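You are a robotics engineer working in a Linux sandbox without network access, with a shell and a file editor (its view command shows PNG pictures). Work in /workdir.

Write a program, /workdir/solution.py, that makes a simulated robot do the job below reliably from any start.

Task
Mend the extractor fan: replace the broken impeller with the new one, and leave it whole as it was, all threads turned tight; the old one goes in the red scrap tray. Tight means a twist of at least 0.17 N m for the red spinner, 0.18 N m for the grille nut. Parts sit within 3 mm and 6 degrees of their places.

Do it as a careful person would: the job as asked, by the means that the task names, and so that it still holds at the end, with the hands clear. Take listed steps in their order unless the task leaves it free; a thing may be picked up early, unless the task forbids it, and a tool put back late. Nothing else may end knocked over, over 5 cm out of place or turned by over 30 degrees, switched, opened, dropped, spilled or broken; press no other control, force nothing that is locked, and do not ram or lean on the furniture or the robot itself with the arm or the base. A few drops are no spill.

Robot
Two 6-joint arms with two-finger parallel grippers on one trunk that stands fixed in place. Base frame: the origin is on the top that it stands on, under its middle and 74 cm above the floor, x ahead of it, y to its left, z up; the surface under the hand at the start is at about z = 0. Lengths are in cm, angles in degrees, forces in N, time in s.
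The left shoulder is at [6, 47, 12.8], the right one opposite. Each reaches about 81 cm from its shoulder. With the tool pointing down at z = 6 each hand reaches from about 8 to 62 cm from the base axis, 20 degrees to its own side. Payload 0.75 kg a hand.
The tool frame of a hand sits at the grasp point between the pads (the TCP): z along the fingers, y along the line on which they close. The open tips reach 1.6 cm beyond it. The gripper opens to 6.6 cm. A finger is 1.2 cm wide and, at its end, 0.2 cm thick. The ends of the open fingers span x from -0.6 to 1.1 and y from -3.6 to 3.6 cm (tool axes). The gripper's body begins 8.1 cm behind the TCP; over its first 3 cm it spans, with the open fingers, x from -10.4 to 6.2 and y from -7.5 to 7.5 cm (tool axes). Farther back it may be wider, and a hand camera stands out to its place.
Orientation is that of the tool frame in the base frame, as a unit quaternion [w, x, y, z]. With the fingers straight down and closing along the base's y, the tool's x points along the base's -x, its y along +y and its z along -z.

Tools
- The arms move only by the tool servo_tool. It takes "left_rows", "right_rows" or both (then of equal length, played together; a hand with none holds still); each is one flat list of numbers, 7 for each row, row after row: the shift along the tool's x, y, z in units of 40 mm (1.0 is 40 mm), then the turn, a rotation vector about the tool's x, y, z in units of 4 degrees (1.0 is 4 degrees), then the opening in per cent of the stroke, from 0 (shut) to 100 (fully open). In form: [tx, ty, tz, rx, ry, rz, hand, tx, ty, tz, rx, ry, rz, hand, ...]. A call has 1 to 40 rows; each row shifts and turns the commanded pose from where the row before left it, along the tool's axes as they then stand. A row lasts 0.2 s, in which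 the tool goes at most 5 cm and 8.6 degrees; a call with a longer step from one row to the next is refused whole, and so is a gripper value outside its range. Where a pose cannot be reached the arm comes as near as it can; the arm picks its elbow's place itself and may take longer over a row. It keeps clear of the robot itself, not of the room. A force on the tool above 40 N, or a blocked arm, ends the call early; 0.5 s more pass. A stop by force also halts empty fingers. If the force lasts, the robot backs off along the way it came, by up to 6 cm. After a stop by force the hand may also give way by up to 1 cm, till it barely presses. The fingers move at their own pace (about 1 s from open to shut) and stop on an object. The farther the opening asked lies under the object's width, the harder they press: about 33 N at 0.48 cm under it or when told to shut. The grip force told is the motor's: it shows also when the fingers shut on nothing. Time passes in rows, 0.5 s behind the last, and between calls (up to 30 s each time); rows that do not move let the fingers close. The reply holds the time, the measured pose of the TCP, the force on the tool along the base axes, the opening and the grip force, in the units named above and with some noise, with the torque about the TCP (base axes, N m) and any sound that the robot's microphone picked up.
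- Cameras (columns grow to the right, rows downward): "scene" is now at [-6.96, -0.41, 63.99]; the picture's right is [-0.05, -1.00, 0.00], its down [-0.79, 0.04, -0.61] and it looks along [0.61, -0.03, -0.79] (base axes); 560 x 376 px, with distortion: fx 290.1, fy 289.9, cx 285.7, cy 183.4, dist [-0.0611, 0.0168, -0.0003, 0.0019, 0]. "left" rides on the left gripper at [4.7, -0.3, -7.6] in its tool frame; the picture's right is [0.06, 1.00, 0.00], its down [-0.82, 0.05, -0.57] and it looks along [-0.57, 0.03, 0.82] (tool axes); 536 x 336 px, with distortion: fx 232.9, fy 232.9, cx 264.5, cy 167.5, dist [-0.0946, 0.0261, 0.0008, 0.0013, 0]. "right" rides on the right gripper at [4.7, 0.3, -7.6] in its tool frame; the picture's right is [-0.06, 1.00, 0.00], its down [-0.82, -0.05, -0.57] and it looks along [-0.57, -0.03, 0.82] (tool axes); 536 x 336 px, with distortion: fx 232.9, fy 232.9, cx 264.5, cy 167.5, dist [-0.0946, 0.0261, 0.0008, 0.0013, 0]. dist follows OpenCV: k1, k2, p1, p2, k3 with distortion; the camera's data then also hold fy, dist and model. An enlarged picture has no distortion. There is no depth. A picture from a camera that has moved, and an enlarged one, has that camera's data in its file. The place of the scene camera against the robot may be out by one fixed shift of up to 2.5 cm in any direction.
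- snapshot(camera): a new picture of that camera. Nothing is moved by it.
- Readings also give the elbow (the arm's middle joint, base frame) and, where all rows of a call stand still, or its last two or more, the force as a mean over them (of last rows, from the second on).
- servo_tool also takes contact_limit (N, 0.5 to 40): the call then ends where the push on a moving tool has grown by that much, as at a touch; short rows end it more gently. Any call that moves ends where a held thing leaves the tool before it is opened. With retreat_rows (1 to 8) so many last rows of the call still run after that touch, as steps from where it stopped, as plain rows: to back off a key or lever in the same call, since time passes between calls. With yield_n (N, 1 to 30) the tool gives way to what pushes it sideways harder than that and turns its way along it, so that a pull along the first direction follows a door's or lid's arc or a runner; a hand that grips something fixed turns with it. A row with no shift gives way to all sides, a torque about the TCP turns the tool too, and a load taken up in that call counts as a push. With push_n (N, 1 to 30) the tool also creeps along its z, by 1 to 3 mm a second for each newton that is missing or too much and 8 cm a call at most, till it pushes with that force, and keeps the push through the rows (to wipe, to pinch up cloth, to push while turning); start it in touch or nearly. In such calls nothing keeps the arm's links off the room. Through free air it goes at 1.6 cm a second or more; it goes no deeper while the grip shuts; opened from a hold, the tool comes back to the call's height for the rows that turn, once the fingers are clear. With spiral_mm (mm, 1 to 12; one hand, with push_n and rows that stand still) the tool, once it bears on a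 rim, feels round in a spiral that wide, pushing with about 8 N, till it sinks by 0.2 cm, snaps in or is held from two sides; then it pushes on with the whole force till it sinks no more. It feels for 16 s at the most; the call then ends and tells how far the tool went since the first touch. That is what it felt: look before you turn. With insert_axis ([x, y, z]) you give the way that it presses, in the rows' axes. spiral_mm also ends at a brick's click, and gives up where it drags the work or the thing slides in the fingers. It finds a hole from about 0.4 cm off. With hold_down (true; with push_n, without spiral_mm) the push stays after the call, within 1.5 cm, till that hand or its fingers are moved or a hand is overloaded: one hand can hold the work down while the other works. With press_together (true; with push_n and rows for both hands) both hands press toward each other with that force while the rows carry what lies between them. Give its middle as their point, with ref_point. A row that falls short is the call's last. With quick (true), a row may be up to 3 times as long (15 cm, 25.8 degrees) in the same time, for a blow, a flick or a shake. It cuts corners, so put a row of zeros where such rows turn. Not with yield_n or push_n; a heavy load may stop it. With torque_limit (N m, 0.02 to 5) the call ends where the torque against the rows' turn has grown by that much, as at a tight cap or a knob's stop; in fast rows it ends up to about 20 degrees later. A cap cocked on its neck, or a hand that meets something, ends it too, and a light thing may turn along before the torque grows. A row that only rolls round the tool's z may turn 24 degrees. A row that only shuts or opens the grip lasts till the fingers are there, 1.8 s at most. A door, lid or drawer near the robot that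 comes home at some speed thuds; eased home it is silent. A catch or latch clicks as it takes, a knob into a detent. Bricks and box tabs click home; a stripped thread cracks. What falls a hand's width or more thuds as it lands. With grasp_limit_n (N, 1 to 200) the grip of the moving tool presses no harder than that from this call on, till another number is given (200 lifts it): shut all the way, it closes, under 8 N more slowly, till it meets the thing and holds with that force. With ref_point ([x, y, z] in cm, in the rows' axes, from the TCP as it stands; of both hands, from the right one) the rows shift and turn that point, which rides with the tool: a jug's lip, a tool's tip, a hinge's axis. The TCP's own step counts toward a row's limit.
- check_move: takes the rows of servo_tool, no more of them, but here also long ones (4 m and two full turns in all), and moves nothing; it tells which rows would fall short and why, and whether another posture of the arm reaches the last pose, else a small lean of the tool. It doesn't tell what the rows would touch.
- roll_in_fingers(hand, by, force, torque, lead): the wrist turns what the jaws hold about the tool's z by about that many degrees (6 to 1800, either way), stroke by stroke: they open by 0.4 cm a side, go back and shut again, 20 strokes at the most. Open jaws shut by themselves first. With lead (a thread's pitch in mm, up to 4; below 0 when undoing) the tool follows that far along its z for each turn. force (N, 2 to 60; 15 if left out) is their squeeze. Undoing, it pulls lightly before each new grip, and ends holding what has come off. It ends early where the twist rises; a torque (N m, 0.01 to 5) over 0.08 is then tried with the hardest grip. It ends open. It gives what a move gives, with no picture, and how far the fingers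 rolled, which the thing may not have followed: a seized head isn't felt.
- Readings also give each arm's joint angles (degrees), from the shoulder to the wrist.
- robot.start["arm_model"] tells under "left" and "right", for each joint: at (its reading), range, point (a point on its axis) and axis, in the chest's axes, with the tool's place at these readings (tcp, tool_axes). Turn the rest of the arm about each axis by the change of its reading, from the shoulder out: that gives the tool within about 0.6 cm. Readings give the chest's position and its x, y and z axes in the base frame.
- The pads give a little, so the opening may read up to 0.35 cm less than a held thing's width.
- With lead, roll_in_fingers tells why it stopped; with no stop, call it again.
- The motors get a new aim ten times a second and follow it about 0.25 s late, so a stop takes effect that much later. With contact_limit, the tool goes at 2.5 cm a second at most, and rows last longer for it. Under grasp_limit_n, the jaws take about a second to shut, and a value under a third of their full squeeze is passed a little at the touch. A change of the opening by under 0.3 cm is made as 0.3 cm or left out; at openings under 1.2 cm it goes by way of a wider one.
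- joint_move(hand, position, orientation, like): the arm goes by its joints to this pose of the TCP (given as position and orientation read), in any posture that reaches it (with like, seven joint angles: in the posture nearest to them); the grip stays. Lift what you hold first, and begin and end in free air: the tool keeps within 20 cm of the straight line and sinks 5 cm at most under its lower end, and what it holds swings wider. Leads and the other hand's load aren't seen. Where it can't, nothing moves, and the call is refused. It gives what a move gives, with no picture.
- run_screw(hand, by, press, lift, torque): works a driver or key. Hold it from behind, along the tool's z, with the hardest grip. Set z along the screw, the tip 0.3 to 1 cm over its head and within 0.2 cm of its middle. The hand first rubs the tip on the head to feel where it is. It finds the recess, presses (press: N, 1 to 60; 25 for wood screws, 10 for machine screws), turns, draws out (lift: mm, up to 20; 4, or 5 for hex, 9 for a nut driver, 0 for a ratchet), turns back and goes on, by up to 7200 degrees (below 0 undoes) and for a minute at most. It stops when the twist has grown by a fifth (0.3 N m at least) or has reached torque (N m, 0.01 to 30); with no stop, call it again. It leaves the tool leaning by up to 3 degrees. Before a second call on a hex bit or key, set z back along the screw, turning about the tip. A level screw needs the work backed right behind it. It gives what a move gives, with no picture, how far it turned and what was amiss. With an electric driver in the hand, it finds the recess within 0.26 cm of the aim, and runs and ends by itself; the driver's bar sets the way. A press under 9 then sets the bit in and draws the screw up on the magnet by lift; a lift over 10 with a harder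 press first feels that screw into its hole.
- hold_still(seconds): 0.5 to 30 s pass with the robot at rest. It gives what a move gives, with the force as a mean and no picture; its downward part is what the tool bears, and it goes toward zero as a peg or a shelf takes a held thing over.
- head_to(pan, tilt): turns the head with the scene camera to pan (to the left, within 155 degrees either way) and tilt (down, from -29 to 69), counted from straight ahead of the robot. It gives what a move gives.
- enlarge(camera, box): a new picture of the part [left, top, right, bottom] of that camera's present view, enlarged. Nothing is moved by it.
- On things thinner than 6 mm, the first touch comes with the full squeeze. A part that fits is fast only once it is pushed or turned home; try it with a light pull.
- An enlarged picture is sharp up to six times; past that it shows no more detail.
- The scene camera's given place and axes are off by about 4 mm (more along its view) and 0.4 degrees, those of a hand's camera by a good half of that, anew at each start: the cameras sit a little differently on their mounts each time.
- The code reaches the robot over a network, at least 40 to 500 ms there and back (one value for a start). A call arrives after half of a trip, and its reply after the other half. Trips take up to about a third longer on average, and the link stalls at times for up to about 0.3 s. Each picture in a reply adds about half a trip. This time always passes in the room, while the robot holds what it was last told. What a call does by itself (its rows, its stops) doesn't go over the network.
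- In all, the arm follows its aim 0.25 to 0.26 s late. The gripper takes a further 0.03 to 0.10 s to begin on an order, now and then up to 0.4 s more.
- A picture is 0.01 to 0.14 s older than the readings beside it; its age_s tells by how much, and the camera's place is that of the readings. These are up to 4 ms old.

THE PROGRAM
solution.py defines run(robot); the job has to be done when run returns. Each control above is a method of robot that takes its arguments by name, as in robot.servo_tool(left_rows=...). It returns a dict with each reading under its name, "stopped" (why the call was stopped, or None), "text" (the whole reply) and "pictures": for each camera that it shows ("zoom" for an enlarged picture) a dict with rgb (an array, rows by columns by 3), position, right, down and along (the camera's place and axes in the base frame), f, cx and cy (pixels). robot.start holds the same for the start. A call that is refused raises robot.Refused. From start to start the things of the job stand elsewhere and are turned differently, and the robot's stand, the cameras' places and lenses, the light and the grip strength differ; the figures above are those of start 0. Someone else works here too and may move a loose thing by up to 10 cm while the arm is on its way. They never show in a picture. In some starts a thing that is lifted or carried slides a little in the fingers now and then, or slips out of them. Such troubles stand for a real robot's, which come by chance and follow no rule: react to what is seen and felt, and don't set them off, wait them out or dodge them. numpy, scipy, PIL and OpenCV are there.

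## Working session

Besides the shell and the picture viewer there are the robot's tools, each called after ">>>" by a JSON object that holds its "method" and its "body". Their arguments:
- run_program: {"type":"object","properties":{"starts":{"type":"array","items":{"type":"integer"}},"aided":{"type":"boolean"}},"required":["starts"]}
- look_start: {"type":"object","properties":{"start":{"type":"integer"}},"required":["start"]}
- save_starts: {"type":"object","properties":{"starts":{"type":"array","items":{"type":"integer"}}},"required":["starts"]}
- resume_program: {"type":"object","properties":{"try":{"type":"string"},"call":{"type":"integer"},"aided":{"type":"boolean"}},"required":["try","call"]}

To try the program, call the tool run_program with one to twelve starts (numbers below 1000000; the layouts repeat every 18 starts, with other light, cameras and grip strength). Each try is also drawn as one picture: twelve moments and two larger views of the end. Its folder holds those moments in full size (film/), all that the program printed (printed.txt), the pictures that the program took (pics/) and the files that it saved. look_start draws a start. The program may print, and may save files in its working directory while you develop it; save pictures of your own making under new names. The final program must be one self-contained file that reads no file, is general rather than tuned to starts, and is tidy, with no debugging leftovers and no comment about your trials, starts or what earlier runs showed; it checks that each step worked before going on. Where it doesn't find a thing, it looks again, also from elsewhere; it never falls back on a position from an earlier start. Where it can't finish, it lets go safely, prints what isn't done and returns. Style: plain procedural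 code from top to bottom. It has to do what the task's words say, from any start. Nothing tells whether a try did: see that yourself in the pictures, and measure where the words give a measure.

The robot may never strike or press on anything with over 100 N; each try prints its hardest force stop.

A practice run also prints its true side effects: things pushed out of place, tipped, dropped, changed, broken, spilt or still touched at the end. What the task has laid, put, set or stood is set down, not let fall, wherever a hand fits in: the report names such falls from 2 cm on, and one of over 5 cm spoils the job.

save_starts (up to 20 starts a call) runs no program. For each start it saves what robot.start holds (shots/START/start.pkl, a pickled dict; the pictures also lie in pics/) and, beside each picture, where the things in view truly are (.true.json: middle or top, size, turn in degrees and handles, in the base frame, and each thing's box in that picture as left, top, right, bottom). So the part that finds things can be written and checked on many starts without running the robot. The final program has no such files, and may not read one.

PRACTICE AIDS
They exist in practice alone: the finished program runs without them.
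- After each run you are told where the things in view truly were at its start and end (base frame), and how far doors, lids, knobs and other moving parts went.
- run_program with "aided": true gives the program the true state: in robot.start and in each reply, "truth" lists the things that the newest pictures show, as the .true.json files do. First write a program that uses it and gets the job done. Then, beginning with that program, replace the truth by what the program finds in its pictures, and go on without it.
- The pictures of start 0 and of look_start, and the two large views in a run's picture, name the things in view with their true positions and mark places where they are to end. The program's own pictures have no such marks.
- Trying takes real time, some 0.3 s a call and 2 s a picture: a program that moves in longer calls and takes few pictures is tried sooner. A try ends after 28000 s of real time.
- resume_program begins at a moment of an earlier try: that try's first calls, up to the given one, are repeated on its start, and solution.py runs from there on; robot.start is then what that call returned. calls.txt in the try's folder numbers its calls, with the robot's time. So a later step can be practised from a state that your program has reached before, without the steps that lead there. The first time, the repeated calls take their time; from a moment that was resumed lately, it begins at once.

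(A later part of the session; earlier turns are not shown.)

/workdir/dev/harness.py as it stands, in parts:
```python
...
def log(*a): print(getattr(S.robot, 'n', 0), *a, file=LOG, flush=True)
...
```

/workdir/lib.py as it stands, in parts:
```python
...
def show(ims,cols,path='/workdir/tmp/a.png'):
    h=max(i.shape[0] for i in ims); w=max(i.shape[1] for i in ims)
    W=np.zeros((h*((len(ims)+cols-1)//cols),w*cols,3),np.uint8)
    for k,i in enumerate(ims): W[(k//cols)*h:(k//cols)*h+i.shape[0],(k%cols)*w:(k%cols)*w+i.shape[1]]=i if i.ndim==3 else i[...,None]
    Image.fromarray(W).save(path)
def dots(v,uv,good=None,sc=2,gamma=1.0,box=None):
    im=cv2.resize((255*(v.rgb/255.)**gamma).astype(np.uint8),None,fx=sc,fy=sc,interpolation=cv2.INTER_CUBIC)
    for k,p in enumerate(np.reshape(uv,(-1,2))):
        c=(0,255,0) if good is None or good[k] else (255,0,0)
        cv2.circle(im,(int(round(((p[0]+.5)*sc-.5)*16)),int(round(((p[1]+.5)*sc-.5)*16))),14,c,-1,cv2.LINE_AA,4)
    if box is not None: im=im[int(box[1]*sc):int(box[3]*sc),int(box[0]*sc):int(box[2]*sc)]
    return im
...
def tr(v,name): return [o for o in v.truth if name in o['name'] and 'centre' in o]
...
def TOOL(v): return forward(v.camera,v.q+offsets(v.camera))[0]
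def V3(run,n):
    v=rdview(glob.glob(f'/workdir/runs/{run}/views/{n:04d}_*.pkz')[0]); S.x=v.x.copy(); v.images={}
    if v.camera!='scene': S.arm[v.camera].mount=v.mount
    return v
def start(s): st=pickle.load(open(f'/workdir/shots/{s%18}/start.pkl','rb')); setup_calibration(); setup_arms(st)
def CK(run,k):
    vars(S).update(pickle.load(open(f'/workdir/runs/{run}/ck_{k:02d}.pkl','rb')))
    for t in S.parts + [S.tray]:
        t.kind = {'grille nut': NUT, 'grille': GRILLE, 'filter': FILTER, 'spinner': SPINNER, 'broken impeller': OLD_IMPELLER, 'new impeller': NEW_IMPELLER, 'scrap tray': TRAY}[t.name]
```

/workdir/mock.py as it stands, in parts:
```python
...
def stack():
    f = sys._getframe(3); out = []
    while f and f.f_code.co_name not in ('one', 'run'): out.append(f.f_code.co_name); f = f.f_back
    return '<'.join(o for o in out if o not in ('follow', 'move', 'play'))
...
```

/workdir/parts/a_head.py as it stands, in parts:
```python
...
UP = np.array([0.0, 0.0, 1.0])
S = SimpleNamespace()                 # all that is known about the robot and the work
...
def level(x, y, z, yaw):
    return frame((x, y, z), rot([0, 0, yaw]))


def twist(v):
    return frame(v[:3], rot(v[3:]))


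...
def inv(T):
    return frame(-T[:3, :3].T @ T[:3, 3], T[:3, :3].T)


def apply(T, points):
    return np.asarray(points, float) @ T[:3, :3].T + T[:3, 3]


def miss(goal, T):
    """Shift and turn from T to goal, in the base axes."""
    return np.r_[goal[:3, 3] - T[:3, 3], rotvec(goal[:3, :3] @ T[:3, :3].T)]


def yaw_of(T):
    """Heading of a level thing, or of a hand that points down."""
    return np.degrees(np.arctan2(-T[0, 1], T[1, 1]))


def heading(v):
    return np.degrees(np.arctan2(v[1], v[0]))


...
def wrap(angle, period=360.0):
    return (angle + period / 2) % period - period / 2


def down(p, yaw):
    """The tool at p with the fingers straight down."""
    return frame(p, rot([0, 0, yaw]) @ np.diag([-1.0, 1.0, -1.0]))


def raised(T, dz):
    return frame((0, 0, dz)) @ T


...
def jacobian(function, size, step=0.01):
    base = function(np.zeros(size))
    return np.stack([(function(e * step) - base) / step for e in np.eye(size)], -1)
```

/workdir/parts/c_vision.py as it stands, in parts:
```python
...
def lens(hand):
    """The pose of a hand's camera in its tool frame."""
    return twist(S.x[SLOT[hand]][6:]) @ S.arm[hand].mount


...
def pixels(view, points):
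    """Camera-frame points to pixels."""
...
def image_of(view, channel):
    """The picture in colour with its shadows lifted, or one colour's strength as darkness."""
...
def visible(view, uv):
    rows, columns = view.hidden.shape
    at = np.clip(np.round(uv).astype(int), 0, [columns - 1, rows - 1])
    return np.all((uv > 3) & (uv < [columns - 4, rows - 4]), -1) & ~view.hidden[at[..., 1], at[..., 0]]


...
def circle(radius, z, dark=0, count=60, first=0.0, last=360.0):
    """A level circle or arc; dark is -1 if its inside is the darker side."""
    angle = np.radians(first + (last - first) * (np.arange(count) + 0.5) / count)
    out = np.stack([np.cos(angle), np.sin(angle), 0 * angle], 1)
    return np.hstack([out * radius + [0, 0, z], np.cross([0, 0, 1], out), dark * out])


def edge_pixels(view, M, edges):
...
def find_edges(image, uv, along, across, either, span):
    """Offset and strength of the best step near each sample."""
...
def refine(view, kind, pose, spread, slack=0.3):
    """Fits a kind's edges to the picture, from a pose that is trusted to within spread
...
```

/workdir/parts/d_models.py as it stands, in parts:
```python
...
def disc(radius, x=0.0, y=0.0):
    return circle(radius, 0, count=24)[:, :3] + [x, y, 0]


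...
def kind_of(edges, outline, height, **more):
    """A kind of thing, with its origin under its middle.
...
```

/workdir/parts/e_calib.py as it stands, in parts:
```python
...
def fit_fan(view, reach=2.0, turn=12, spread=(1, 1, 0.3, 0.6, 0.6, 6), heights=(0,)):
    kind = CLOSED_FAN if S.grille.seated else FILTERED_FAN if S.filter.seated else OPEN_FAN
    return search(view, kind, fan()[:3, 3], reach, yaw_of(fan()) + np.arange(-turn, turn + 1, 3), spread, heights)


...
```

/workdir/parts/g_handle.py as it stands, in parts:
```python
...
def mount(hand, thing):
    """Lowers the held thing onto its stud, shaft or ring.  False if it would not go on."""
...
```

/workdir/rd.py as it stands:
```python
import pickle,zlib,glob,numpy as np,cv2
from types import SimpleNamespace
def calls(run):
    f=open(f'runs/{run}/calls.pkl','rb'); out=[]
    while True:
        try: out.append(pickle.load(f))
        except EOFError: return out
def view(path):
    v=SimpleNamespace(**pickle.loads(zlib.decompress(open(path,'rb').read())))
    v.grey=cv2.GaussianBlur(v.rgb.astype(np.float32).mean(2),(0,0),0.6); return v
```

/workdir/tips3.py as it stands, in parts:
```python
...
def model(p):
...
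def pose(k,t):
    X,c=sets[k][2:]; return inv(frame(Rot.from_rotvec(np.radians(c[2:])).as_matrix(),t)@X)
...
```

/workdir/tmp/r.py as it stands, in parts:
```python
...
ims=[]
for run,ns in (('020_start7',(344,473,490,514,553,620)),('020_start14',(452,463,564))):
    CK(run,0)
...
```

```bash
cd /workdir
cat lib.py | head -70; cat vm.py; python3 vm.py 021_start2 2 1 65 72
```

```text
import glob, pickle
exec(''.join(open(f).read() for f in sorted(glob.glob('/workdir/parts/*.py'))))
from rd import calls, view as rdview
from PIL import Image, ImageDraw
np.set_printoptions(suppress=True, linewidth=200, precision=2)
def ck(path): vars(S).update(pickle.load(open(path,'rb')))
def V(run,n):
    v=rdview(glob.glob(f'/workdir/runs/{run}/views/{n:04d}_*.pkz')[0]); v.pose=camera_pose(v,S.x); return v
def topview(v,T,z,half,res=0.02,gamma=1.0):
    u=np.arange(-half,half,res)+res/2
    X,Y=np.meshgrid(-u,-u,indexing='ij')
    uv=project(v,apply(T,np.stack([X,Y,np.full_like(X,z)],-1)))
    im=sample(v.rgb,uv,cv2.INTER_CUBIC)
    return (255*(im/255.)**gamma).astype(np.uint8)
def grid(im,half,res=0.02,step=1):
    im=im.copy(); n=im.shape[0]
    for k in np.arange(-int(half),int(half)+1,step):
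        p=int(round((half-k)/res))
        if 0<=p<n:
            for q in np.arange(-int(half),int(half)+1,step):
                r=int(round((half-q)/res)); cv2.drawMarker(im,(p,r),(255,0,0) if (k or q) else (0,255,0),cv2.MARKER_CROSS,7,1)
    return im
def show(ims,cols,path='/workdir/tmp/a.png'):
    h=max(i.shape[0] for i in ims); w=max(i.shape[1] for i in ims)
    W=np.zeros((h*((len(ims)+cols-1)//cols),w*cols,3),np.uint8)
    for k,i in enumerate(ims): W[(k//cols)*h:(k//cols)*h+i.shape[0],(k%cols)*w:(k%cols)*w+i.shape[1]]=i if i.ndim==3 else i[...,None]
    Image.fromarray(W).save(path)
def dots(v,uv,good=None,sc=2,gamma=1.0,box=None):
    im=cv2.resize((255*(v.rgb/255.)**gamma).astype(np.uint8),None,fx=sc,fy=sc,interpolation=cv2.INTER_CUBIC)
    for k,p in enumerate(np.reshape(uv,(-1,2))):
        c=(0,255,0) if good is None or good[k] else (255,0,0)
        cv2.circle(im,(int(round(((p[0]+.5)*sc-.5)*16)),int(round(((p[1]+.5)*sc-.5)*16))),14,c,-1,cv2.LINE_AA,4)
    if box is not None: im=im[int(box[1]*sc):int(box[3]*sc),int(box[0]*sc):int(box[2]*sc)]
    return im
def V2(run,n):
    """an old-format view with its own calibration"""
    v=rdview(glob.glob(f'/workdir/runs/{run}/views/{n:04d}_*.pkz')[0]); S.x=v.x.copy(); v.images={}
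    if v.camera!='scene' and hasattr(v,'mount'): S.arm[v.camera].mount=v.mount
    v.pose=camera_pose(v,S.x); return v
def tr(v,name): return [o for o in v.truth if name in o['name'] and 'centre' in o]
def FAN(): return level(S.x[30],S.x[31],0,S.x[32])
def TOOL(v): return forward(v.camera,v.q+offsets(v.camera))[0]
def V3(run,n):
    v=rdview(glob.glob(f'/workdir/runs/{run}/views/{n:04d}_*.pkz')[0]); S.x=v.x.copy(); v.images={}
    if v.camera!='scene': S.arm[v.camera].mount=v.mount
    return v
def start(s): st=pickle.load(open(f'/workdir/shots/{s%18}/start.pkl','rb')); setup_calibration(); setup_arms(st)
def CK(run,k):
    vars(S).update(pickle.load(open(f'/workdir/runs/{run}/ck_{k:02d}.pkl','rb')))
    for t in S.parts + [S.tray]:
        t.kind = {'grille nut': NUT, 'grille': GRILLE, 'filter': FILTER, 'spinner': SPINNER, 'broken impeller': OLD_IMPELLER, 'new impeller': NEW_IMPELLER, 'scrap tray': TRAY}[t.name]
# vm.py run cols scale n1 n2 ... | a-b : montage of saved views
import sys,glob
from rd import *
from PIL import Image, ImageDraw
run=sys.argv[1]; cols=int(sys.argv[2]); sc=float(sys.argv[3])
fs=sorted(glob.glob(f'runs/{run}/views/*.pkz')); sel=[]
for a in sys.argv[4:]:
    lo,hi=(a.split('-')*2)[:2]
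    sel+=[f for f in fs if int(lo)<=int(f.split('/')[-1][:4])<=int(hi)]
w,h=int(560*sc),int(376*sc)
if all('scene' not in f for f in sel): w,h=int(536*sc),int(336*sc)
W=Image.new('RGB',(w*cols,h*((len(sel)+cols-1)//cols)))
for k,f in enumerate(sel):
    im=Image.fromarray(view(f).rgb); im=im.resize((int(im.width*sc),int(im.height*sc)),Image.LANCZOS)
    d=ImageDraw.Draw(im); d.rectangle([0,0,70,11],fill='black'); d.text((2,0),f.split('/')[-1][:-4],fill='yellow')
    W.paste(im,((k%cols)*w,(k//cols)*h))
W.save('tmp/a.png')
```

View /workdir/tmp/a.png

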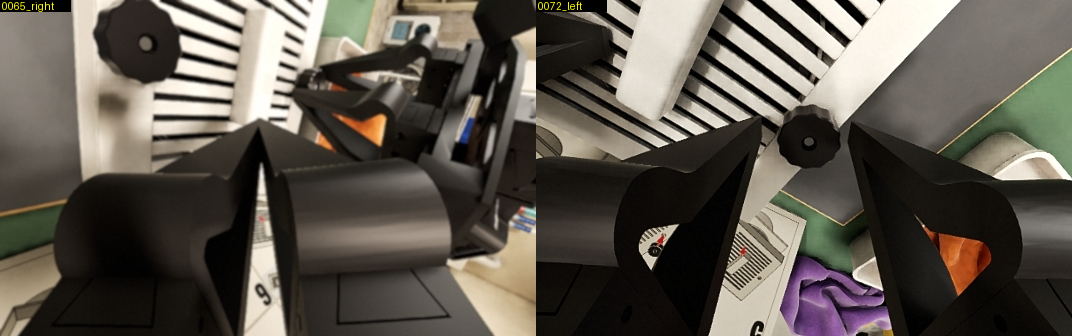

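```bash
cd /workdir && for r in 020_start0 020_start14 020_start1 020_start7 021_start7 021_start2; do grep "fit_fan ('right'" runs/$r/log.txt | awk '$1>40' | sed -E "s/.*\(\[([0-9.]+), ([0-9.]+)\], \[([^]]*)\].*/\1|\3/" | cut -c1-26 | tr '\n' ';'; echo; done
cat > tmp/z1.py <<'E'
import sys; sys.path.insert(0,'/workdir')
from lib import *
ims=[]
for run,ns in (('020_start14',(639,653,452,463)),('020_start1',(652,668,928)),('020_start0',(728,741)),('020_start7',(344,473,490))):
    CK(run,0)
    for n in ns:
        v=V3(run,n); im=(255*(v.rgb/255.)**0.7).astype(np.uint8); h,w=im.shape[:2]
        im=cv2.resize(im[:, (w-h)//2:(w+h)//2],(270,270),interpolation=cv2.INTER_AREA); cv2.putText(im,'%s %d'%(run[9:],n),(2,12),0,.4,(255,255,0)); ims.append(im)
show(ims,4)
E
python3 tmp/z1.py
```

```text
0.89|-0.89, -0.04, -0.02, ;0.91|0.63, -0.01, 0.14, 0.;0.92|-0.39, 0.14, 0.08, 0.;1081 fit_fan ('right', 108;
0.89|-0.74, -0.07, 0.13, 0;0.94|-0.42, -0.04, 0.15, 0;1.0|0.18, 0.09, -0.05, 0.2;0.83|0.12, -0.05, -0.09, 0;1.0|-0.07, 0.06, -0.02, 0.;751 fit_fan ('right', 751,;
0.9|-0.88, -0.03, 0.01, 0.;0.91|-0.47, -0.03, 0.06, 0;0.99|0.21, 0.18, -0.07, 0.;0.79|0.05, -0.03, -0.06, 0;0.98|-0.02, 0.07, -0.03, 0;0.96|0.52, 0.04, 0.09, -0.;
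0.92|-0.83, 0.09, 0.01, 0.;0.95|-1.4, -0.02, 0.12, 0.;0.92|0.1, 0.35, 0.12, 0.47;0.94|0.92, 0.03, 0.17, 1.1;
0.92|-0.82, 0.04, 0.01, 0.;0.92|0.58, 0.04, 0.14, 0.6;0.91|-1.55, 0.25, 0.02, 0.;0.95|-1.23, -0.1, 0.06, 0.;
0.88|-1.24, 0.04, -0.12, -;0.89|-1.44, 0.1, 0.05, 0.6;0.88|-1.15, -0.06, 0.06, 0;
```

View /workdir/tmp/a.png

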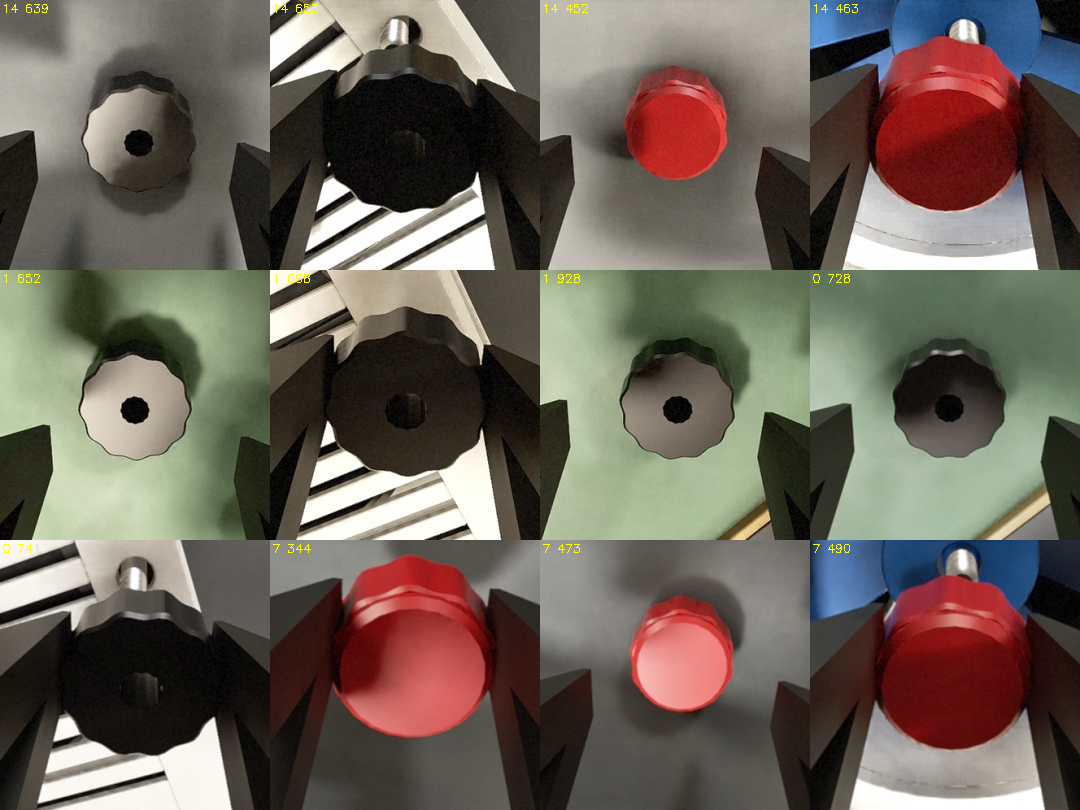

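```bash
cd /workdir && cat > tmp/kn.py <<'E'
import sys,re; sys.path.insert(0,'/workdir')
from lib import *
def fluted(radius, flutes, z, dark, first, last, depth=0.1):
    angle = np.radians(np.arange(first, last, 4.0))
    def point(a): 
        r = radius - depth / 2 * (1 - np.cos(flutes * a))
        return np.stack([r * np.cos(a), r * np.sin(a), z + 0 * a], 1)
    along = point(angle + 1e-3) - point(angle)
    along /= np.linalg.norm(along, axis=1, keepdims=True)
    return np.hstack([point(angle), along, dark * np.cross(along, UP)])
def collect(name):
    out=[]
    for run in ('020_start0','020_start14','020_start1','020_start7'):
        CK(run,0); k=-1
        for l in open(f'/workdir/runs/{run}/log.txt'):
            w=l.split()
            if '=====' in l: k=int(w[2])
            if len(w)>1 and w[1]=='measure_rise' and ('T[spin' in l)==(name=='spinner'):
                out.append((run,int(w[0]),k))
    return out
if __name__=='__main__':
  import pickle
  for name in ('nut','spinner'):
    data=[]
    for run,n,k in collect(name):
        CK(run,0); v=V3(run,n)
        S.grille.seated=name=='nut'; S.filter.seated=name=='nut'
        fit=fit_fan(v,0.5,12)
        if not fit or fit.share<.93: continue
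        T=TOOL(v); seat=min([level(0,y,9.6,0) for y in (6.4,-6.4)],key=lambda s:np.linalg.norm((fit.pose@s-T)[:2,3])) if name=='nut' else level(0,0,5.5,0)
        h=tr(v,'housing')[0]
        o=min(tr(v,'nut' if name=='nut' else 'spinner'),key=lambda o:np.linalg.norm(np.array(o['centre'][:2])-(fit.pose@seat)[:2,3]))
        v.images={}
        data.append((run,n,v,fit.pose@seat,o['foot_top_z'][0]-seat[2,3],o['yaw']-h['yaw']-90))
    pickle.dump(data,open(f'/workdir/tmp/seated_{name}.pkl','wb')); print(name,len(data))
E
OMP_NUM_THREADS=4 python3 tmp/kn.py
```

```text
nut 123
spinner 10
```

```bash
cd /workdir && sed -i 's/fit.share<.93/fit.share<(.93 if name=="nut" else .7)/' tmp/kn.py && OMP_NUM_THREADS=4 python3 tmp/kn.py && cat > tmp/kn2.py <<'E'
import sys,pickle; sys.path.insert(0,'/workdir'); sys.path.insert(0,'/workdir/tmp')
from kn import *
start(0)
def nut_model(R,Rt,zt,zb,depth,dark=0):
    def e(eye):
        f=heading(eye)
        return np.vstack([fluted(Rt,12,zt,dark,f+80,f+280,depth),fluted(R,12,zb,dark,f-75,f+75,depth),circle(0.3,1.4,count=16)])
    return e
def test(name,kind,period,show_=False):
    data=pickle.load(open(f'/workdir/tmp/seated_{name}.pkl','rb')); res=[]; ims=[]
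    for run,n,v,seat,rise,yaw in data[::2 if name=='nut' else 1]:
        fits=[refine(v,kind,raised(seat,rise)@level(0,0,0,a),(.3,.3,.3,.1,.1,5),.15) for a in np.arange(0,period,period/4)]
        f=max(fits,key=lambda f:f.share); T=TOOL(v); d=miss(f.pose,raised(seat,rise))[:3]; d=T[:3,:3].T@d
        res.append([f.share,f.seen,d[0],d[1],-d[2],wrap(yaw_of(inv(seat)@f.pose)-yaw,period)])
        if show_ and f.share: 
            c=f.uv.mean(0); ims.append(dots(v,f.uv,f.good,3,.7,(max(0,c[0]-45),max(0,c[1]-45),c[0]+45,c[1]+45)))
    res=np.array(res); 
    if show_: show(ims[::max(1,len(ims)//8)][:8],4)
    return res
if __name__=='__main__':
  for p in ((1.3,1.3,1.33,0.05,.1),(1.3,1.27,1.37,0.05,.1),(1.3,1.3,1.33,0.0,.13),(1.3,1.3,1.33,0.05,.08)):
    k=kind_of(nut_model(*p),disc(1.3),1.4,grain=.1,rough=.04)
    r=test('nut',k,30,p[-1]==.08); print(p,'mean',r.mean(0),'sd',r.std(0),'minshare',np.sort(r[:,0])[:4])
E
OMP_NUM_THREADS=1 python3 tmp/kn2.py
```

```text
nut 123
spinner 34
(1.3, 1.3, 1.33, 0.05, 0.1) mean [ 0.78  1.   -0.02  0.03  0.06  0.  ] sd [0.05 0.01 0.1  0.06 0.06 1.58] minshare [0.65 0.66 0.67 0.68]
(1.3, 1.27, 1.37, 0.05, 0.1) mean [ 0.74  1.   -0.01  0.03  0.07  0.06] sd [0.06 0.01 0.1  0.06 0.07 1.61] minshare [0.62 0.62 0.62 0.63]
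(1.3, 1.3, 1.33, 0.0, 0.13) mean [0.69 1.   0.01 0.03 0.11 0.35] sd [0.05 0.01 0.1  0.06 0.08 1.42] minshare [0.57 0.59 0.6  0.6 ]
(1.3, 1.3, 1.33, 0.05, 0.08) mean [ 0.8   1.   -0.05  0.03  0.    0.15] sd [0.06 0.01 0.1  0.06 0.06 1.4 ] minshare [0.66 0.69 0.7  0.7 ]
```

View /workdir/tmp/a.png

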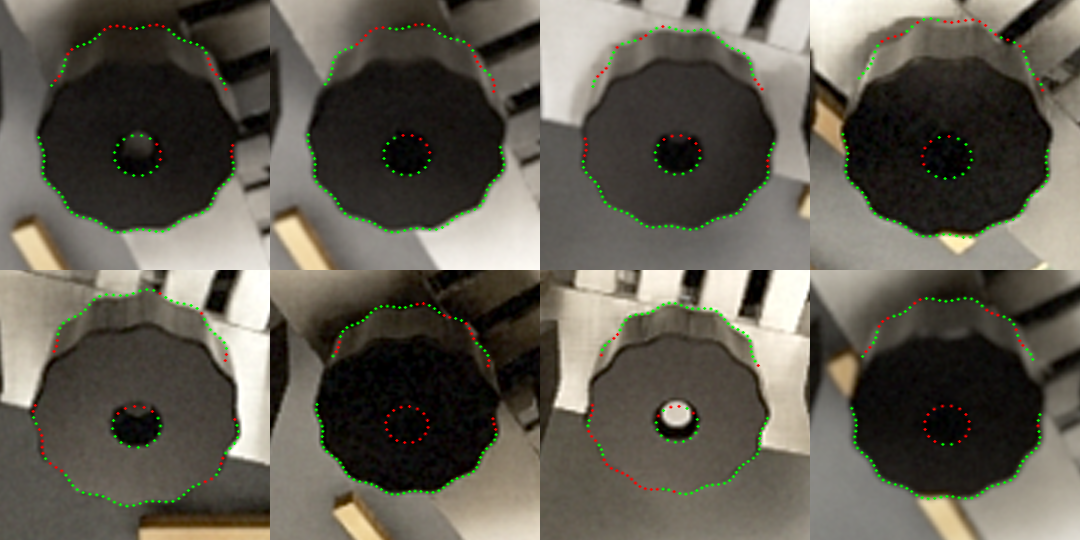

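```bash
cd /workdir && cat > tmp/kn3.py <<'E'
import sys,pickle; sys.path.insert(0,'/workdir'); sys.path.insert(0,'/workdir/tmp')
from kn2 import *
def nut_model(R,Rt,zt,Rn,zn,zb,depth):
    def e(eye):
        f=heading(eye)
        return np.vstack([fluted(Rt,12,zt,0,f+80,f+280,depth),fluted(Rn,12,zn,0,f-76,f+80,depth),fluted(R,12,zb,0,f-75,f+75,depth)[::2],circle(0.3,1.4,count=16)])
    return e
if __name__=='__main__':
  for p in ((1.3,1.3,1.33,1.25,1.4,0.05,.08),(1.3,1.3,1.33,1.3,1.33,0.05,.08),(1.3,1.28,1.36,1.28,1.36,0.05,.08),(1.3,1.3,1.35,1.27,1.38,0.05,.09)):
    k=kind_of(nut_model(*p),disc(1.3),1.4,grain=.1,rough=.04)
    r=test('nut',k,30); print(p,'mean',r.mean(0),'sd',r.std(0),'minshare',np.sort(r[:,0])[:4])
  data=pickle.load(open(f'/workdir/tmp/seated_nut.pkl','rb')); last=None
  for run,n,v,seat,rise,yaw in data[::2]:
    f=max([refine(v,k,raised(seat,rise)@level(0,0,0,a),(.3,.3,.3,.1,.1,5),.15) for a in np.arange(0,30,7.5)],key=lambda f:f.share)
    d=(inv(seat)@f.pose)[:3,3]
    if run!=last: print('\n',run,end=' '); last=run
    print('%d:(%.2f,%.2f)'%(n,d[0],d[1]),end=' ')
E
OMP_NUM_THREADS=1 python3 tmp/kn3.py
```

```text
(1.3, 1.3, 1.33, 1.25, 1.4, 0.05, 0.08) mean [ 0.78  0.99  0.25  0.02  0.38 -0.21] sd [0.07 0.02 0.09 0.08 0.08 1.14] minshare [0.58 0.64 0.65 0.65]
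(1.3, 1.3, 1.33, 1.3, 1.33, 0.05, 0.08) mean [ 0.82  0.99  0.1   0.02  0.19 -0.07] sd [0.06 0.02 0.09 0.07 0.06 0.87] minshare [0.69 0.71 0.71 0.71]
(1.3, 1.28, 1.36, 1.28, 1.36, 0.05, 0.08) mean [ 0.82  0.99  0.17  0.02  0.29 -0.11] sd [0.07 0.02 0.09 0.07 0.07 0.93] minshare [0.69 0.69 0.69 0.7 ]
(1.3, 1.3, 1.35, 1.27, 1.38, 0.05, 0.09) mean [ 0.8   0.99  0.2   0.02  0.3  -0.1 ] sd [0.07 0.02 0.09 0.07 0.07 0.91] minshare [0.62 0.64 0.66 0.68]

 020_start0 99:(0.15,-0.07) 113:(0.18,-0.09) 124:(0.16,-0.09) 134:(0.16,-0.09) 210:(-0.16,0.07) 221:(-0.17,0.08) 237:(-0.18,0.09) 248:(-0.16,0.09) 786:(-0.19,0.28) 806:(-0.20,0.27) 823:(-0.19,0.27) 843:(-0.20,0.27) 896:(-0.16,0.28) 1014:(-0.03,-0.08) 1033:(-0.03,-0.10) 1049:(-0.03,-0.08) 1066:(-0.03,-0.09) 1092:(-0.04,-0.09) 1159:(-0.05,-0.13) 
 020_start14 95:(0.13,-0.16) 107:(0.13,-0.16) 118:(0.13,-0.15) 132:(0.13,-0.16) 222:(-0.15,0.12) 235:(-0.13,0.12) 248:(-0.13,0.12) 259:(-0.14,0.14) 687:(0.12,0.41) 706:(0.07,0.32) 725:(0.07,0.31) 742:(0.05,0.31) 
 020_start1 101:(0.17,-0.14) 114:(0.18,-0.15) 127:(0.17,-0.15) 200:(-0.16,0.13) 210:(-0.17,0.15) 223:(-0.15,0.15) 238:(-0.16,0.17) 740:(0.09,0.17) 757:(0.07,0.19) 777:(0.07,0.19) 797:(0.03,0.19) 853:(0.07,0.21) 
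 020_start7 81:(0.14,-0.06) 95:(0.13,-0.06) 107:(0.11,-0.05) 120:(0.10,-0.05) 192:(-0.08,0.04) 203:(-0.11,0.06) 218:(-0.11,0.07) 775:(-0.01,0.06) 790:(-0.01,0.06) 809:(-0.02,0.07) 822:(-0.01,0.07) 848:(0.04,0.30) 914:(0.02,0.45) 1031:(0.02,-0.33) 1049:(0.02,-0.44) 1068:(0.06,-0.25) 1084:(0.07,-0.24) 1111:(0.04,-0.27) 1175:(0.05,-0.25) 
```

```bash
cd /workdir && cat > tmp/kn3.py <<'E'
import sys,pickle; sys.path.insert(0,'/workdir'); sys.path.insert(0,'/workdir/tmp')
from kn2 import *
k=kind_of(nut_model(1.3,1.3,1.33,0.05,.08),disc(1.3),1.4,grain=.1,rough=.04)
data=pickle.load(open(f'/workdir/tmp/seated_nut.pkl','rb')); last=None
for run,n,v,seat,rise,yaw in data[::3]:
    f=max([refine(v,k,raised(seat,rise)@level(0,0,0,a),(.3,.3,.003,.1,.1,5),.2) for a in np.arange(0,30,7.5)],key=lambda f:f.share)
    d=(inv(seat)@f.pose)[:3,3]
    h,g=tr(v,'housing')[0],tr(v,'fan grille')[0]
    o=min(tr(v,'nut'),key=lambda o:np.linalg.norm(np.array(o['centre'][:2])-seat[:2,3]))
    if run!=last: print('\n',run,end=' '); last=run
    R=seat[:2,:2].T
    print('%d:(%.2f,%.2f|%.1f,%.1f t%d)'%(n,d[0],d[1],*(R@(np.array(h['centre'][:2])-g['centre'][:2])),o['tilt']),end=' ')
print(g)
E
OMP_NUM_THREADS=1 python3 tmp/kn3.py
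```

```text
 020_start0 99:(-0.05,0.01|0.0,0.0 t0) 119:(-0.03,0.00|0.0,0.0 t0) 134:(-0.05,0.02|0.0,0.0 t0) 216:(0.04,-0.01|0.0,0.0 t0) 237:(0.01,-0.00|0.0,0.0 t0) 777:(-0.12,0.04|-0.1,0.1 t0) 806:(-0.12,0.05|-0.1,0.1 t0) 833:(-0.10,0.03|-0.1,0.1 t0) 896:(-0.11,0.03|-0.1,0.1 t0) 1024:(-0.10,0.17|-0.1,0.1 t0) 1049:(-0.10,0.13|-0.1,0.1 t0) 1074:(-0.11,0.17|-0.1,0.1 t0) 1159:(-0.13,0.17|-0.0,0.1 t0) 
 020_start14 100:(-0.04,0.04|0.0,0.0 t0) 118:(-0.02,0.02|0.0,0.0 t0) 212:(-0.07,0.01|0.0,0.0 t0) 235:(0.02,-0.06|0.0,0.0 t0) 254:(0.05,-0.09|0.0,0.0 t0) 687:(0.13,0.13|-0.0,0.1 t0) 715:(0.13,0.08|-0.0,0.1 t0) 742:(0.15,0.06|0.1,0.1 t0) 
 020_start1 106:(-0.07,0.03|0.0,0.0 t0) 127:(-0.09,0.04|0.0,0.0 t0) 205:(0.07,-0.03|0.0,0.0 t0) 223:(0.06,0.00|0.0,0.0 t0) 732:(0.14,-0.18|-0.0,-0.2 t0) 757:(0.13,-0.17|0.0,-0.1 t0) 787:(0.13,-0.11|0.0,-0.1 t0) 853:(0.14,-0.12|-0.1,-0.1 t0) 
 020_start7 90:(-0.02,0.00|0.0,0.0 t0) 107:(0.02,-0.01|0.0,0.0 t0) 185:(0.03,-0.01|0.0,0.0 t0) 203:(0.01,-0.00|-0.0,-0.1 t0) 226:(0.05,0.00|0.1,0.0 t0) 790:(0.06,-0.22|0.1,-0.1 t0) 815:(0.06,-0.16|0.0,-0.1 t0) 848:(0.07,0.01|0.1,-0.1 t0) 948:(0.07,-0.18|0.0,-0.1 t0) 1049:(-0.02,-0.18|-0.0,-0.1 t0) 1074:(-0.00,-0.03|0.0,-0.1 t0) 1111:(-0.02,-0.02|0.0,-0.1 t0) {'name': 'fan grille', 'centre': [25.4, 9.9, 9.2], 'size': [15.0, 15.0, 4.0], 'yaw': -99.0, 'tilt': 0, 'foot_top_z': [7.2, 11.2]}
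```

```bash
cd /workdir
cat > tmp/kn4.py <<'E'
import sys,pickle; sys.path.insert(0,'/workdir'); sys.path.insert(0,'/workdir/tmp')
from kn2 import *
def sp_model(Rc,zc,R,zb,depth):
    def e(eye):
        f=heading(eye)
        return np.vstack([circle(Rc,zc,-1,36,f+110,f+250),fluted(R,10,zb,-1,f-75,f+75,depth)])
    return e
for p in ((1.1,1.43,1.2,0.05,.08),(1.08,1.46,1.2,0.05,.08),(1.13,1.42,1.2,0.05,.08),(1.1,1.45,1.2,0.0,.08),(1.1,1.43,1.2,0.05,.1)):
    k=kind_of(sp_model(*p),disc(1.2),1.5,grain=.1,rough=.04,channel='red')
    r=test('spinner',k,36,p[-1]==.1); print(p,'mean',r.mean(0),'sd',r.std(0),'minshare',np.sort(r[:,0])[:4])
E
OMP_NUM_THREADS=1 python3 tmp/kn4.py
```

```text
(1.1, 1.43, 1.2, 0.05, 0.08) mean [ 0.91  1.    0.12 -0.01  0.35  1.32] sd [ 0.06  0.    0.11  0.04  0.23 15.74] minshare [0.74 0.78 0.8  0.81]
(1.08, 1.46, 1.2, 0.05, 0.08) mean [ 0.91  1.    0.12 -0.01  0.35  3.73] sd [ 0.06  0.    0.11  0.04  0.23 15.13] minshare [0.76 0.78 0.81 0.81]
(1.13, 1.42, 1.2, 0.05, 0.08) mean [ 0.91  1.    0.1  -0.01  0.28 -0.17] sd [ 0.06  0.    0.11  0.04  0.23 15.68] minshare [0.77 0.77 0.78 0.8 ]
(1.1, 1.45, 1.2, 0.0, 0.08) mean [ 0.91  1.    0.08 -0.01  0.28 -0.02] sd [ 0.06  0.    0.11  0.04  0.23 15.48] minshare [0.77 0.8  0.8  0.82]
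(1.1, 1.43, 1.2, 0.05, 0.1) mean [ 0.9   1.    0.14 -0.01  0.37  2.03] sd [ 0.06  0.    0.11  0.04  0.22 15.88] minshare [0.74 0.77 0.78 0.8 ]
```

View /workdir/tmp/a.png

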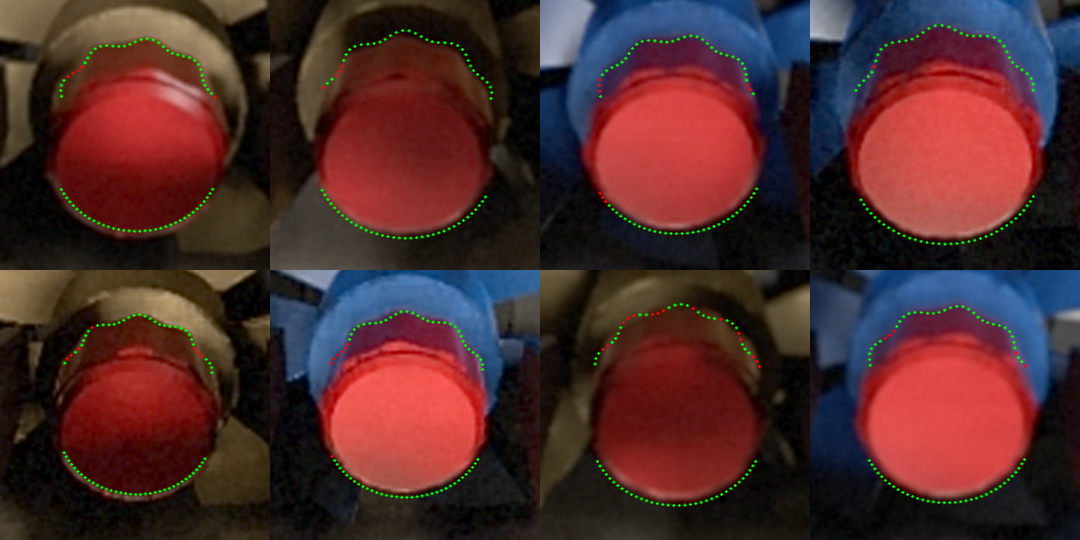

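```bash
cd /workdir && cat > tmp/kn5.py <<'E'
import sys,pickle; sys.path.insert(0,'/workdir'); sys.path.insert(0,'/workdir/tmp')
from kn2 import *
def holds(tag):
    out=[]
    for run in ('020_start0','020_start14','020_start1','020_start7','021_start7'):
        CK(run if run[:3]=='020' else '020_start7',0)
        for l in open(f'/workdir/runs/{run}/log.txt'):
            w=l.split()
            if len(w)>1 and w[1]=='check_hold' and tag in l:
                v=V3(run,int(w[0])); T=TOOL(v); v.pose=lens(v.camera)
                o=min(tr(v,'nut' if 'gril' in tag else 'spinner'),key=lambda o:np.linalg.norm(np.array(o['centre'])-T[:3,3]))
                if o['size'][0]<4: out.append((run[9:]+':'+w[0],v,T[2,3]-o['foot_top_z'][0],o['tilt']))
    return out
def test2(data,kind,period,sh=False):
    res=[];ims=[]
    for name,v,depth,tilt in data:
        g=inv(down((0,0,kind.grip),0))
        f=max([refine(v,kind,g@level(0,0,0,a),(.3,.3,.3,.5,.5,5),.3) for a in np.arange(0,period,period/4)],key=lambda f:f.share)
        res.append([f.share,*f.pose[:3,3],f.pose[2,3]-depth])
        if sh: ims.append(dots(v,f.uv,f.good,.8,.7,(100,0,436,336)))
    if sh: show(ims[::max(1,len(ims)//8)][:8],4)
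    return np.array(res)
def sp_model(Rt,R,zb,depth):
    def e(eye):
        f=heading(eye)
        return np.vstack([circle(Rt,1.5,0,60),fluted(R,10,zb,0,f-75,f+75,depth)])
    return e
if __name__=='__main__':
  H=holds('T[spin'); print(len(H))
  for p in ((1.03,1.2,0.05,.08),(1.05,1.2,0.05,.08),(1.03,1.2,0.0,.08)):
    k=kind_of(sp_model(*p),disc(1.2),1.5,grain=.1,rough=.03,grip=1.9)
    r=test('spinner',k,36); print(p,'mean',r.mean(0),'sd',r.std(0),'minshare',np.sort(r[:,0])[:4])
    r=test2(H,k,36,True); print(' hold',r.mean(0),r.std(0))
  print(r.T)
  H=holds('T[gril'); k=kind_of(nut_model(1.3,1.3,1.33,0.05,.08),disc(1.3),1.4,grain=.1,rough=.03,grip=1.8)
  r=test2(H,k,30); print(' nut hold',r.mean(0),r.std(0)); print(r.T)
E
OMP_NUM_THREADS=1 python3 tmp/kn5.py
```

```text
8
(1.03, 1.2, 0.05, 0.08) mean [ 0.82  1.    0.09  0.    0.24 -0.84] sd [ 0.08  0.    0.04  0.03  0.08 16.41] minshare [0.67 0.68 0.69 0.69]
 hold [ 0.93  0.01  0.01  1.82 -0.19] [0.06 0.12 0.03 0.1  0.12]
(1.05, 1.2, 0.05, 0.08) mean [ 0.71  1.    0.02 -0.    0.14  1.95] sd [ 0.07  0.    0.07  0.02  0.11 12.7 ] minshare [0.57 0.6  0.61 0.62]
 hold [ 0.76 -0.01  0.01  1.88 -0.13] [0.08 0.12 0.03 0.09 0.11]
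(1.03, 1.2, 0.0, 0.08) mean [0.85 1.   0.06 0.   0.21 2.17] sd [ 0.08  0.    0.04  0.02  0.08 16.29] minshare [0.7  0.73 0.73 0.74]
 hold [ 0.92 -0.02  0.01  1.86 -0.15] [0.05 0.13 0.03 0.1  0.12]
[[ 0.94  0.93  0.91  0.96  0.97  0.91  0.94  0.8 ]
 [-0.22  0.   -0.15  0.01  0.24 -0.01 -0.02 -0.01]
 [ 0.    0.01  0.02 -0.   -0.01 -0.03  0.05  0.06]
 [ 1.81  1.78  1.86  1.96  1.75  1.93  1.78  2.04]
 [-0.25 -0.06 -0.08  0.01 -0.25 -0.09 -0.37 -0.09]]Traceback (most recent call last):
  File "/workdir/tmp/kn5.py", line 35, in <module>
    H=holds('T[gril'); k=kind_of(nut_model(1.3,1.3,1.33,0.05,.08),disc(1.3),1.4,grain=.1,rough=.03,grip=1.8)
  File "/workdir/tmp/kn5.py", line 11, in holds
    o=min(tr(v,'nut' if 'gril' in tag else 'spinner'),key=lambda o:np.linalg.norm(np.array(o['centre'])-T[:3,3]))
ValueError: min() iterable argument is empty
```

View /workdir/tmp/a.png

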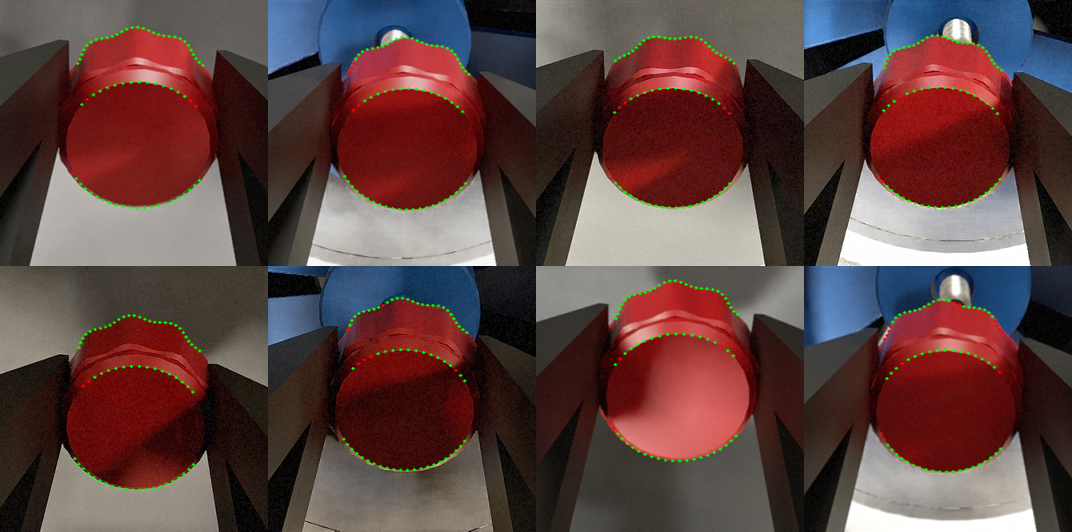

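```bash
cd /workdir && cat > tmp/kn6.py <<'E'
import sys,pickle; sys.path.insert(0,'/workdir'); sys.path.insert(0,'/workdir/tmp')
from kn5 import *
from scipy.optimize import least_squares
def fitdims(name,model,p0,period,kw={}):
    data=pickle.load(open(f'/workdir/tmp/seated_{name}.pkl','rb')); obs=[]
    k=kind_of(model(*p0),disc(1.2),1.5,grain=.1,rough=.03)
    for run,n,v,seat,rise,yaw in data:
        if name=='nut' and n>400: continue
        f=max([refine(v,k,raised(seat,rise)@level(0,0,0,a),(.3,.3,.3,.1,.1,5),.15) for a in np.arange(0,period,period/4)],key=lambda f:f.share)
        eye=inv(f.M)[:3,3]; e=k.edges(eye); uv,al,ac=edge_pixels(v,f.M,e)
        off,st=find_edges(image_of(v,'plain'),uv,al,ac,np.ones(len(e),bool),2.0)
        ok=(st>4)&visible(v,uv)&(np.abs(off)<1.2)
        true=inv(v.pose)@level(*raised(seat,rise)[:3,3],yaw_of(f.pose))
        obs.append((v,true,eye,ok,ac,uv+ac*off[:,None]))
    def res(p):
        out=[]
        for v,M,eye,ok,ac,uv in obs:
            e=model(*p)(eye); r=lambda t:((pixels(v,apply(M@twist(np.r_[t[0],t[1],0,0,0,0]),e[:,:3]))-uv)*ac).sum(1)[ok]
            J=jacobian(r,2); r0=r(np.zeros(2)); t=-np.linalg.solve(J.T@J+np.eye(2)*(3/0.04)**2,J.T@r0)
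            out.append(r0+J@t)
        return np.concatenate(out)
    s=least_squares(res,p0,loss='soft_l1',f_scale=.4); print(name,s.x.round(3),np.std(s.fun),len(obs))
np.set_printoptions(precision=3)
def sp(Rt,zt,R,zb,depth):
    return lambda eye: np.vstack([circle(Rt,zt,0,60),fluted(R,10,zb,0,heading(eye)-75,heading(eye)+75,depth)])
fitdims('spinner',sp,(1.03,1.5,1.2,0.0,.08),36)
def nt(Rt,zt,R,zb,depth,rb,zz):
    return lambda eye: np.vstack([fluted(Rt,12,zt,0,heading(eye)+80,heading(eye)+279,depth),fluted(R,12,zb,0,heading(eye)-75,heading(eye)+75,depth),circle(rb,zz,count=16)])
fitdims('nut',nt,(1.3,1.33,1.3,.05,.08,.3,1.4),30)
E
OMP_NUM_THREADS=1 python3 tmp/kn6.py
```

```text
spinner [1.04  1.615 1.218 0.125 0.054] 0.4601736486361756 34
nut [1.309 1.365 1.294 0.253 0.061 0.315 1.467] 0.44201659536084703 59
```

```bash
cd /workdir && sed -i "s/o=min(tr(v,'nut' if 'gril' in tag else 'spinner'),key=lambda o:np.linalg.norm(np.array(o\['centre'\])-T\[:3,3\]))/o=min(tr(v,'nut' if 'gril' in tag else 'spinner'),key=lambda o:np.linalg.norm(np.array(o['centre'])-T[:3,3]),default=None)/; s/if o\['size'\]\[0\]<4: out/if o and v.dist is None and np.linalg.norm(np.array(o['centre'])-T[:3,3])<3: out/" tmp/kn5.py && cat > tmp/kn7.py <<'E'
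import sys,pickle; sys.path.insert(0,'/workdir'); sys.path.insert(0,'/workdir/tmp')
from kn5 import *
from scipy.optimize import least_squares
def fitdims(H,model,p0,period,grip):
    obs=[]; k=kind_of(model(*p0),disc(1.2),1.5,grain=.1,rough=.03)
    for name,v,depth,tilt in H:
        f=max([refine(v,k,inv(down((0,0,grip),0))@level(0,0,0,a),(.3,.3,.3,.5,.5,5),.3) for a in np.arange(0,period,period/4)],key=lambda f:f.share)
        eye=inv(f.M)[:3,3]; e=k.edges(eye); uv,al,ac=edge_pixels(v,f.M,e)
        off,st=find_edges(image_of(v,'plain'),uv,al,ac,np.ones(len(e),bool),5.0)
        ok=(st>4)&visible(v,uv)&(np.abs(off)<4)
        obs.append((v,f.M,eye,ok,ac,uv+ac*off[:,None]))
    def res(p):
        out=[]
        for v,M,eye,ok,ac,uv in obs:
            e=model(*p)(eye); r=lambda t:((pixels(v,apply(M@twist(np.r_[t[:3],0,0,t[3]]),e[:,:3]))-uv)*ac).sum(1)[ok]
            J=jacobian(r,4); r0=r(np.zeros(4)); t=-np.linalg.solve(J.T@J+np.eye(4),J.T@r0)
            out.append(r0+J@t)
        return np.concatenate(out)
    s=least_squares(res,p0,loss='soft_l1',f_scale=.7); print(s.x.round(3),np.std(s.fun),len(obs)); return s.x
np.set_printoptions(precision=2)
def sp(Rt,zb,depth):
    return lambda eye: np.vstack([circle(Rt,1.5,0,60),fluted(1.2,10,zb,0,heading(eye)-75,heading(eye)+75,depth)])
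H=holds('T[spin'); p=fitdims(H,sp,(1.03,0.0,.08),36,1.9)
r=test2(H,kind_of(sp(*p),disc(1.2),1.5,grain=.1,rough=.03,grip=1.9),36); print(r.T)
def nt(zb,depth,rb,zz):
    return lambda eye: np.vstack([fluted(1.3,12,1.34,0,heading(eye)+80,heading(eye)+279,depth),fluted(1.3,12,zb,0,heading(eye)-75,heading(eye)+75,depth),circle(rb,zz,count=16)])
H=holds('T[gril'); p=fitdims(H,nt,(.05,.08,.3,1.4),30,1.8)
r=test2(H,kind_of(nt(*p),disc(1.2),1.5,grain=.1,rough=.03,grip=1.8),30,True); print([h[0] for h in H]); print(r.T)
E
OMP_NUM_THREADS=1 python3 tmp/kn7.py
```

```text
[1.01 0.07 0.06] 0.725313407269883 8
[[ 0.94  0.97  0.89  0.97  0.95  0.94  0.93  0.9 ]
 [-0.18  0.05 -0.1   0.06  0.29  0.05  0.02  0.05]
 [-0.    0.01  0.02  0.   -0.01 -0.03  0.05  0.06]
 [ 1.72  1.68  1.78  1.86  1.65  1.81  1.69  1.93]
 [-0.34 -0.15 -0.17 -0.09 -0.35 -0.21 -0.45 -0.2 ]]
[0.34 0.06 0.3  1.44] 0.686255706291461 23
['0:146', '0:257', '0:741', '0:752', '0:992', '14:141', '14:268', '14:653', '1:141', '1:247', '1:668', '1:682', '1:695', '1:705', '7:128', '7:238', '7:741', '7:749', '7:1003', '7:235', '7:243', '7:596', '7:710']
[[ 0.78  0.88  0.81  0.78  0.8   0.92  0.92  0.76  0.89  0.92  0.93  0.91  0.89  0.9   0.85  0.86  0.79  0.79  0.75  0.92  0.91  0.82  0.87]
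 [-0.19 -0.09  0.05  0.05 -0.05  0.09  0.05  0.16  0.03  0.01  0.07  0.07  0.07  0.07  0.02  0.02 -0.01 -0.02 -0.03  0.02  0.02 -0.03 -0.06]
 [ 0.04  0.03  0.02  0.02  0.07  0.01  0.    0.01 -0.01 -0.01 -0.02 -0.02 -0.02 -0.02  0.07  0.06  0.06  0.05  0.06  0.06  0.06  0.18  0.15]
 [ 1.57  1.66  1.73  1.72  2.02  1.6   1.59  1.66  1.69  1.58  1.86  1.87  1.86  1.86  1.73  1.74  1.81  1.82  1.76  1.67  1.67  1.7   1.83]
 [-0.31 -0.27 -0.14 -0.16 -0.11 -0.26 -0.16 -0.12 -0.29 -0.36 -0.24 -0.11 -0.16 -0.16 -0.07 -0.02 -0.17 -0.11 -0.15 -0.15 -0.18 -0.04 -0.03]]
```

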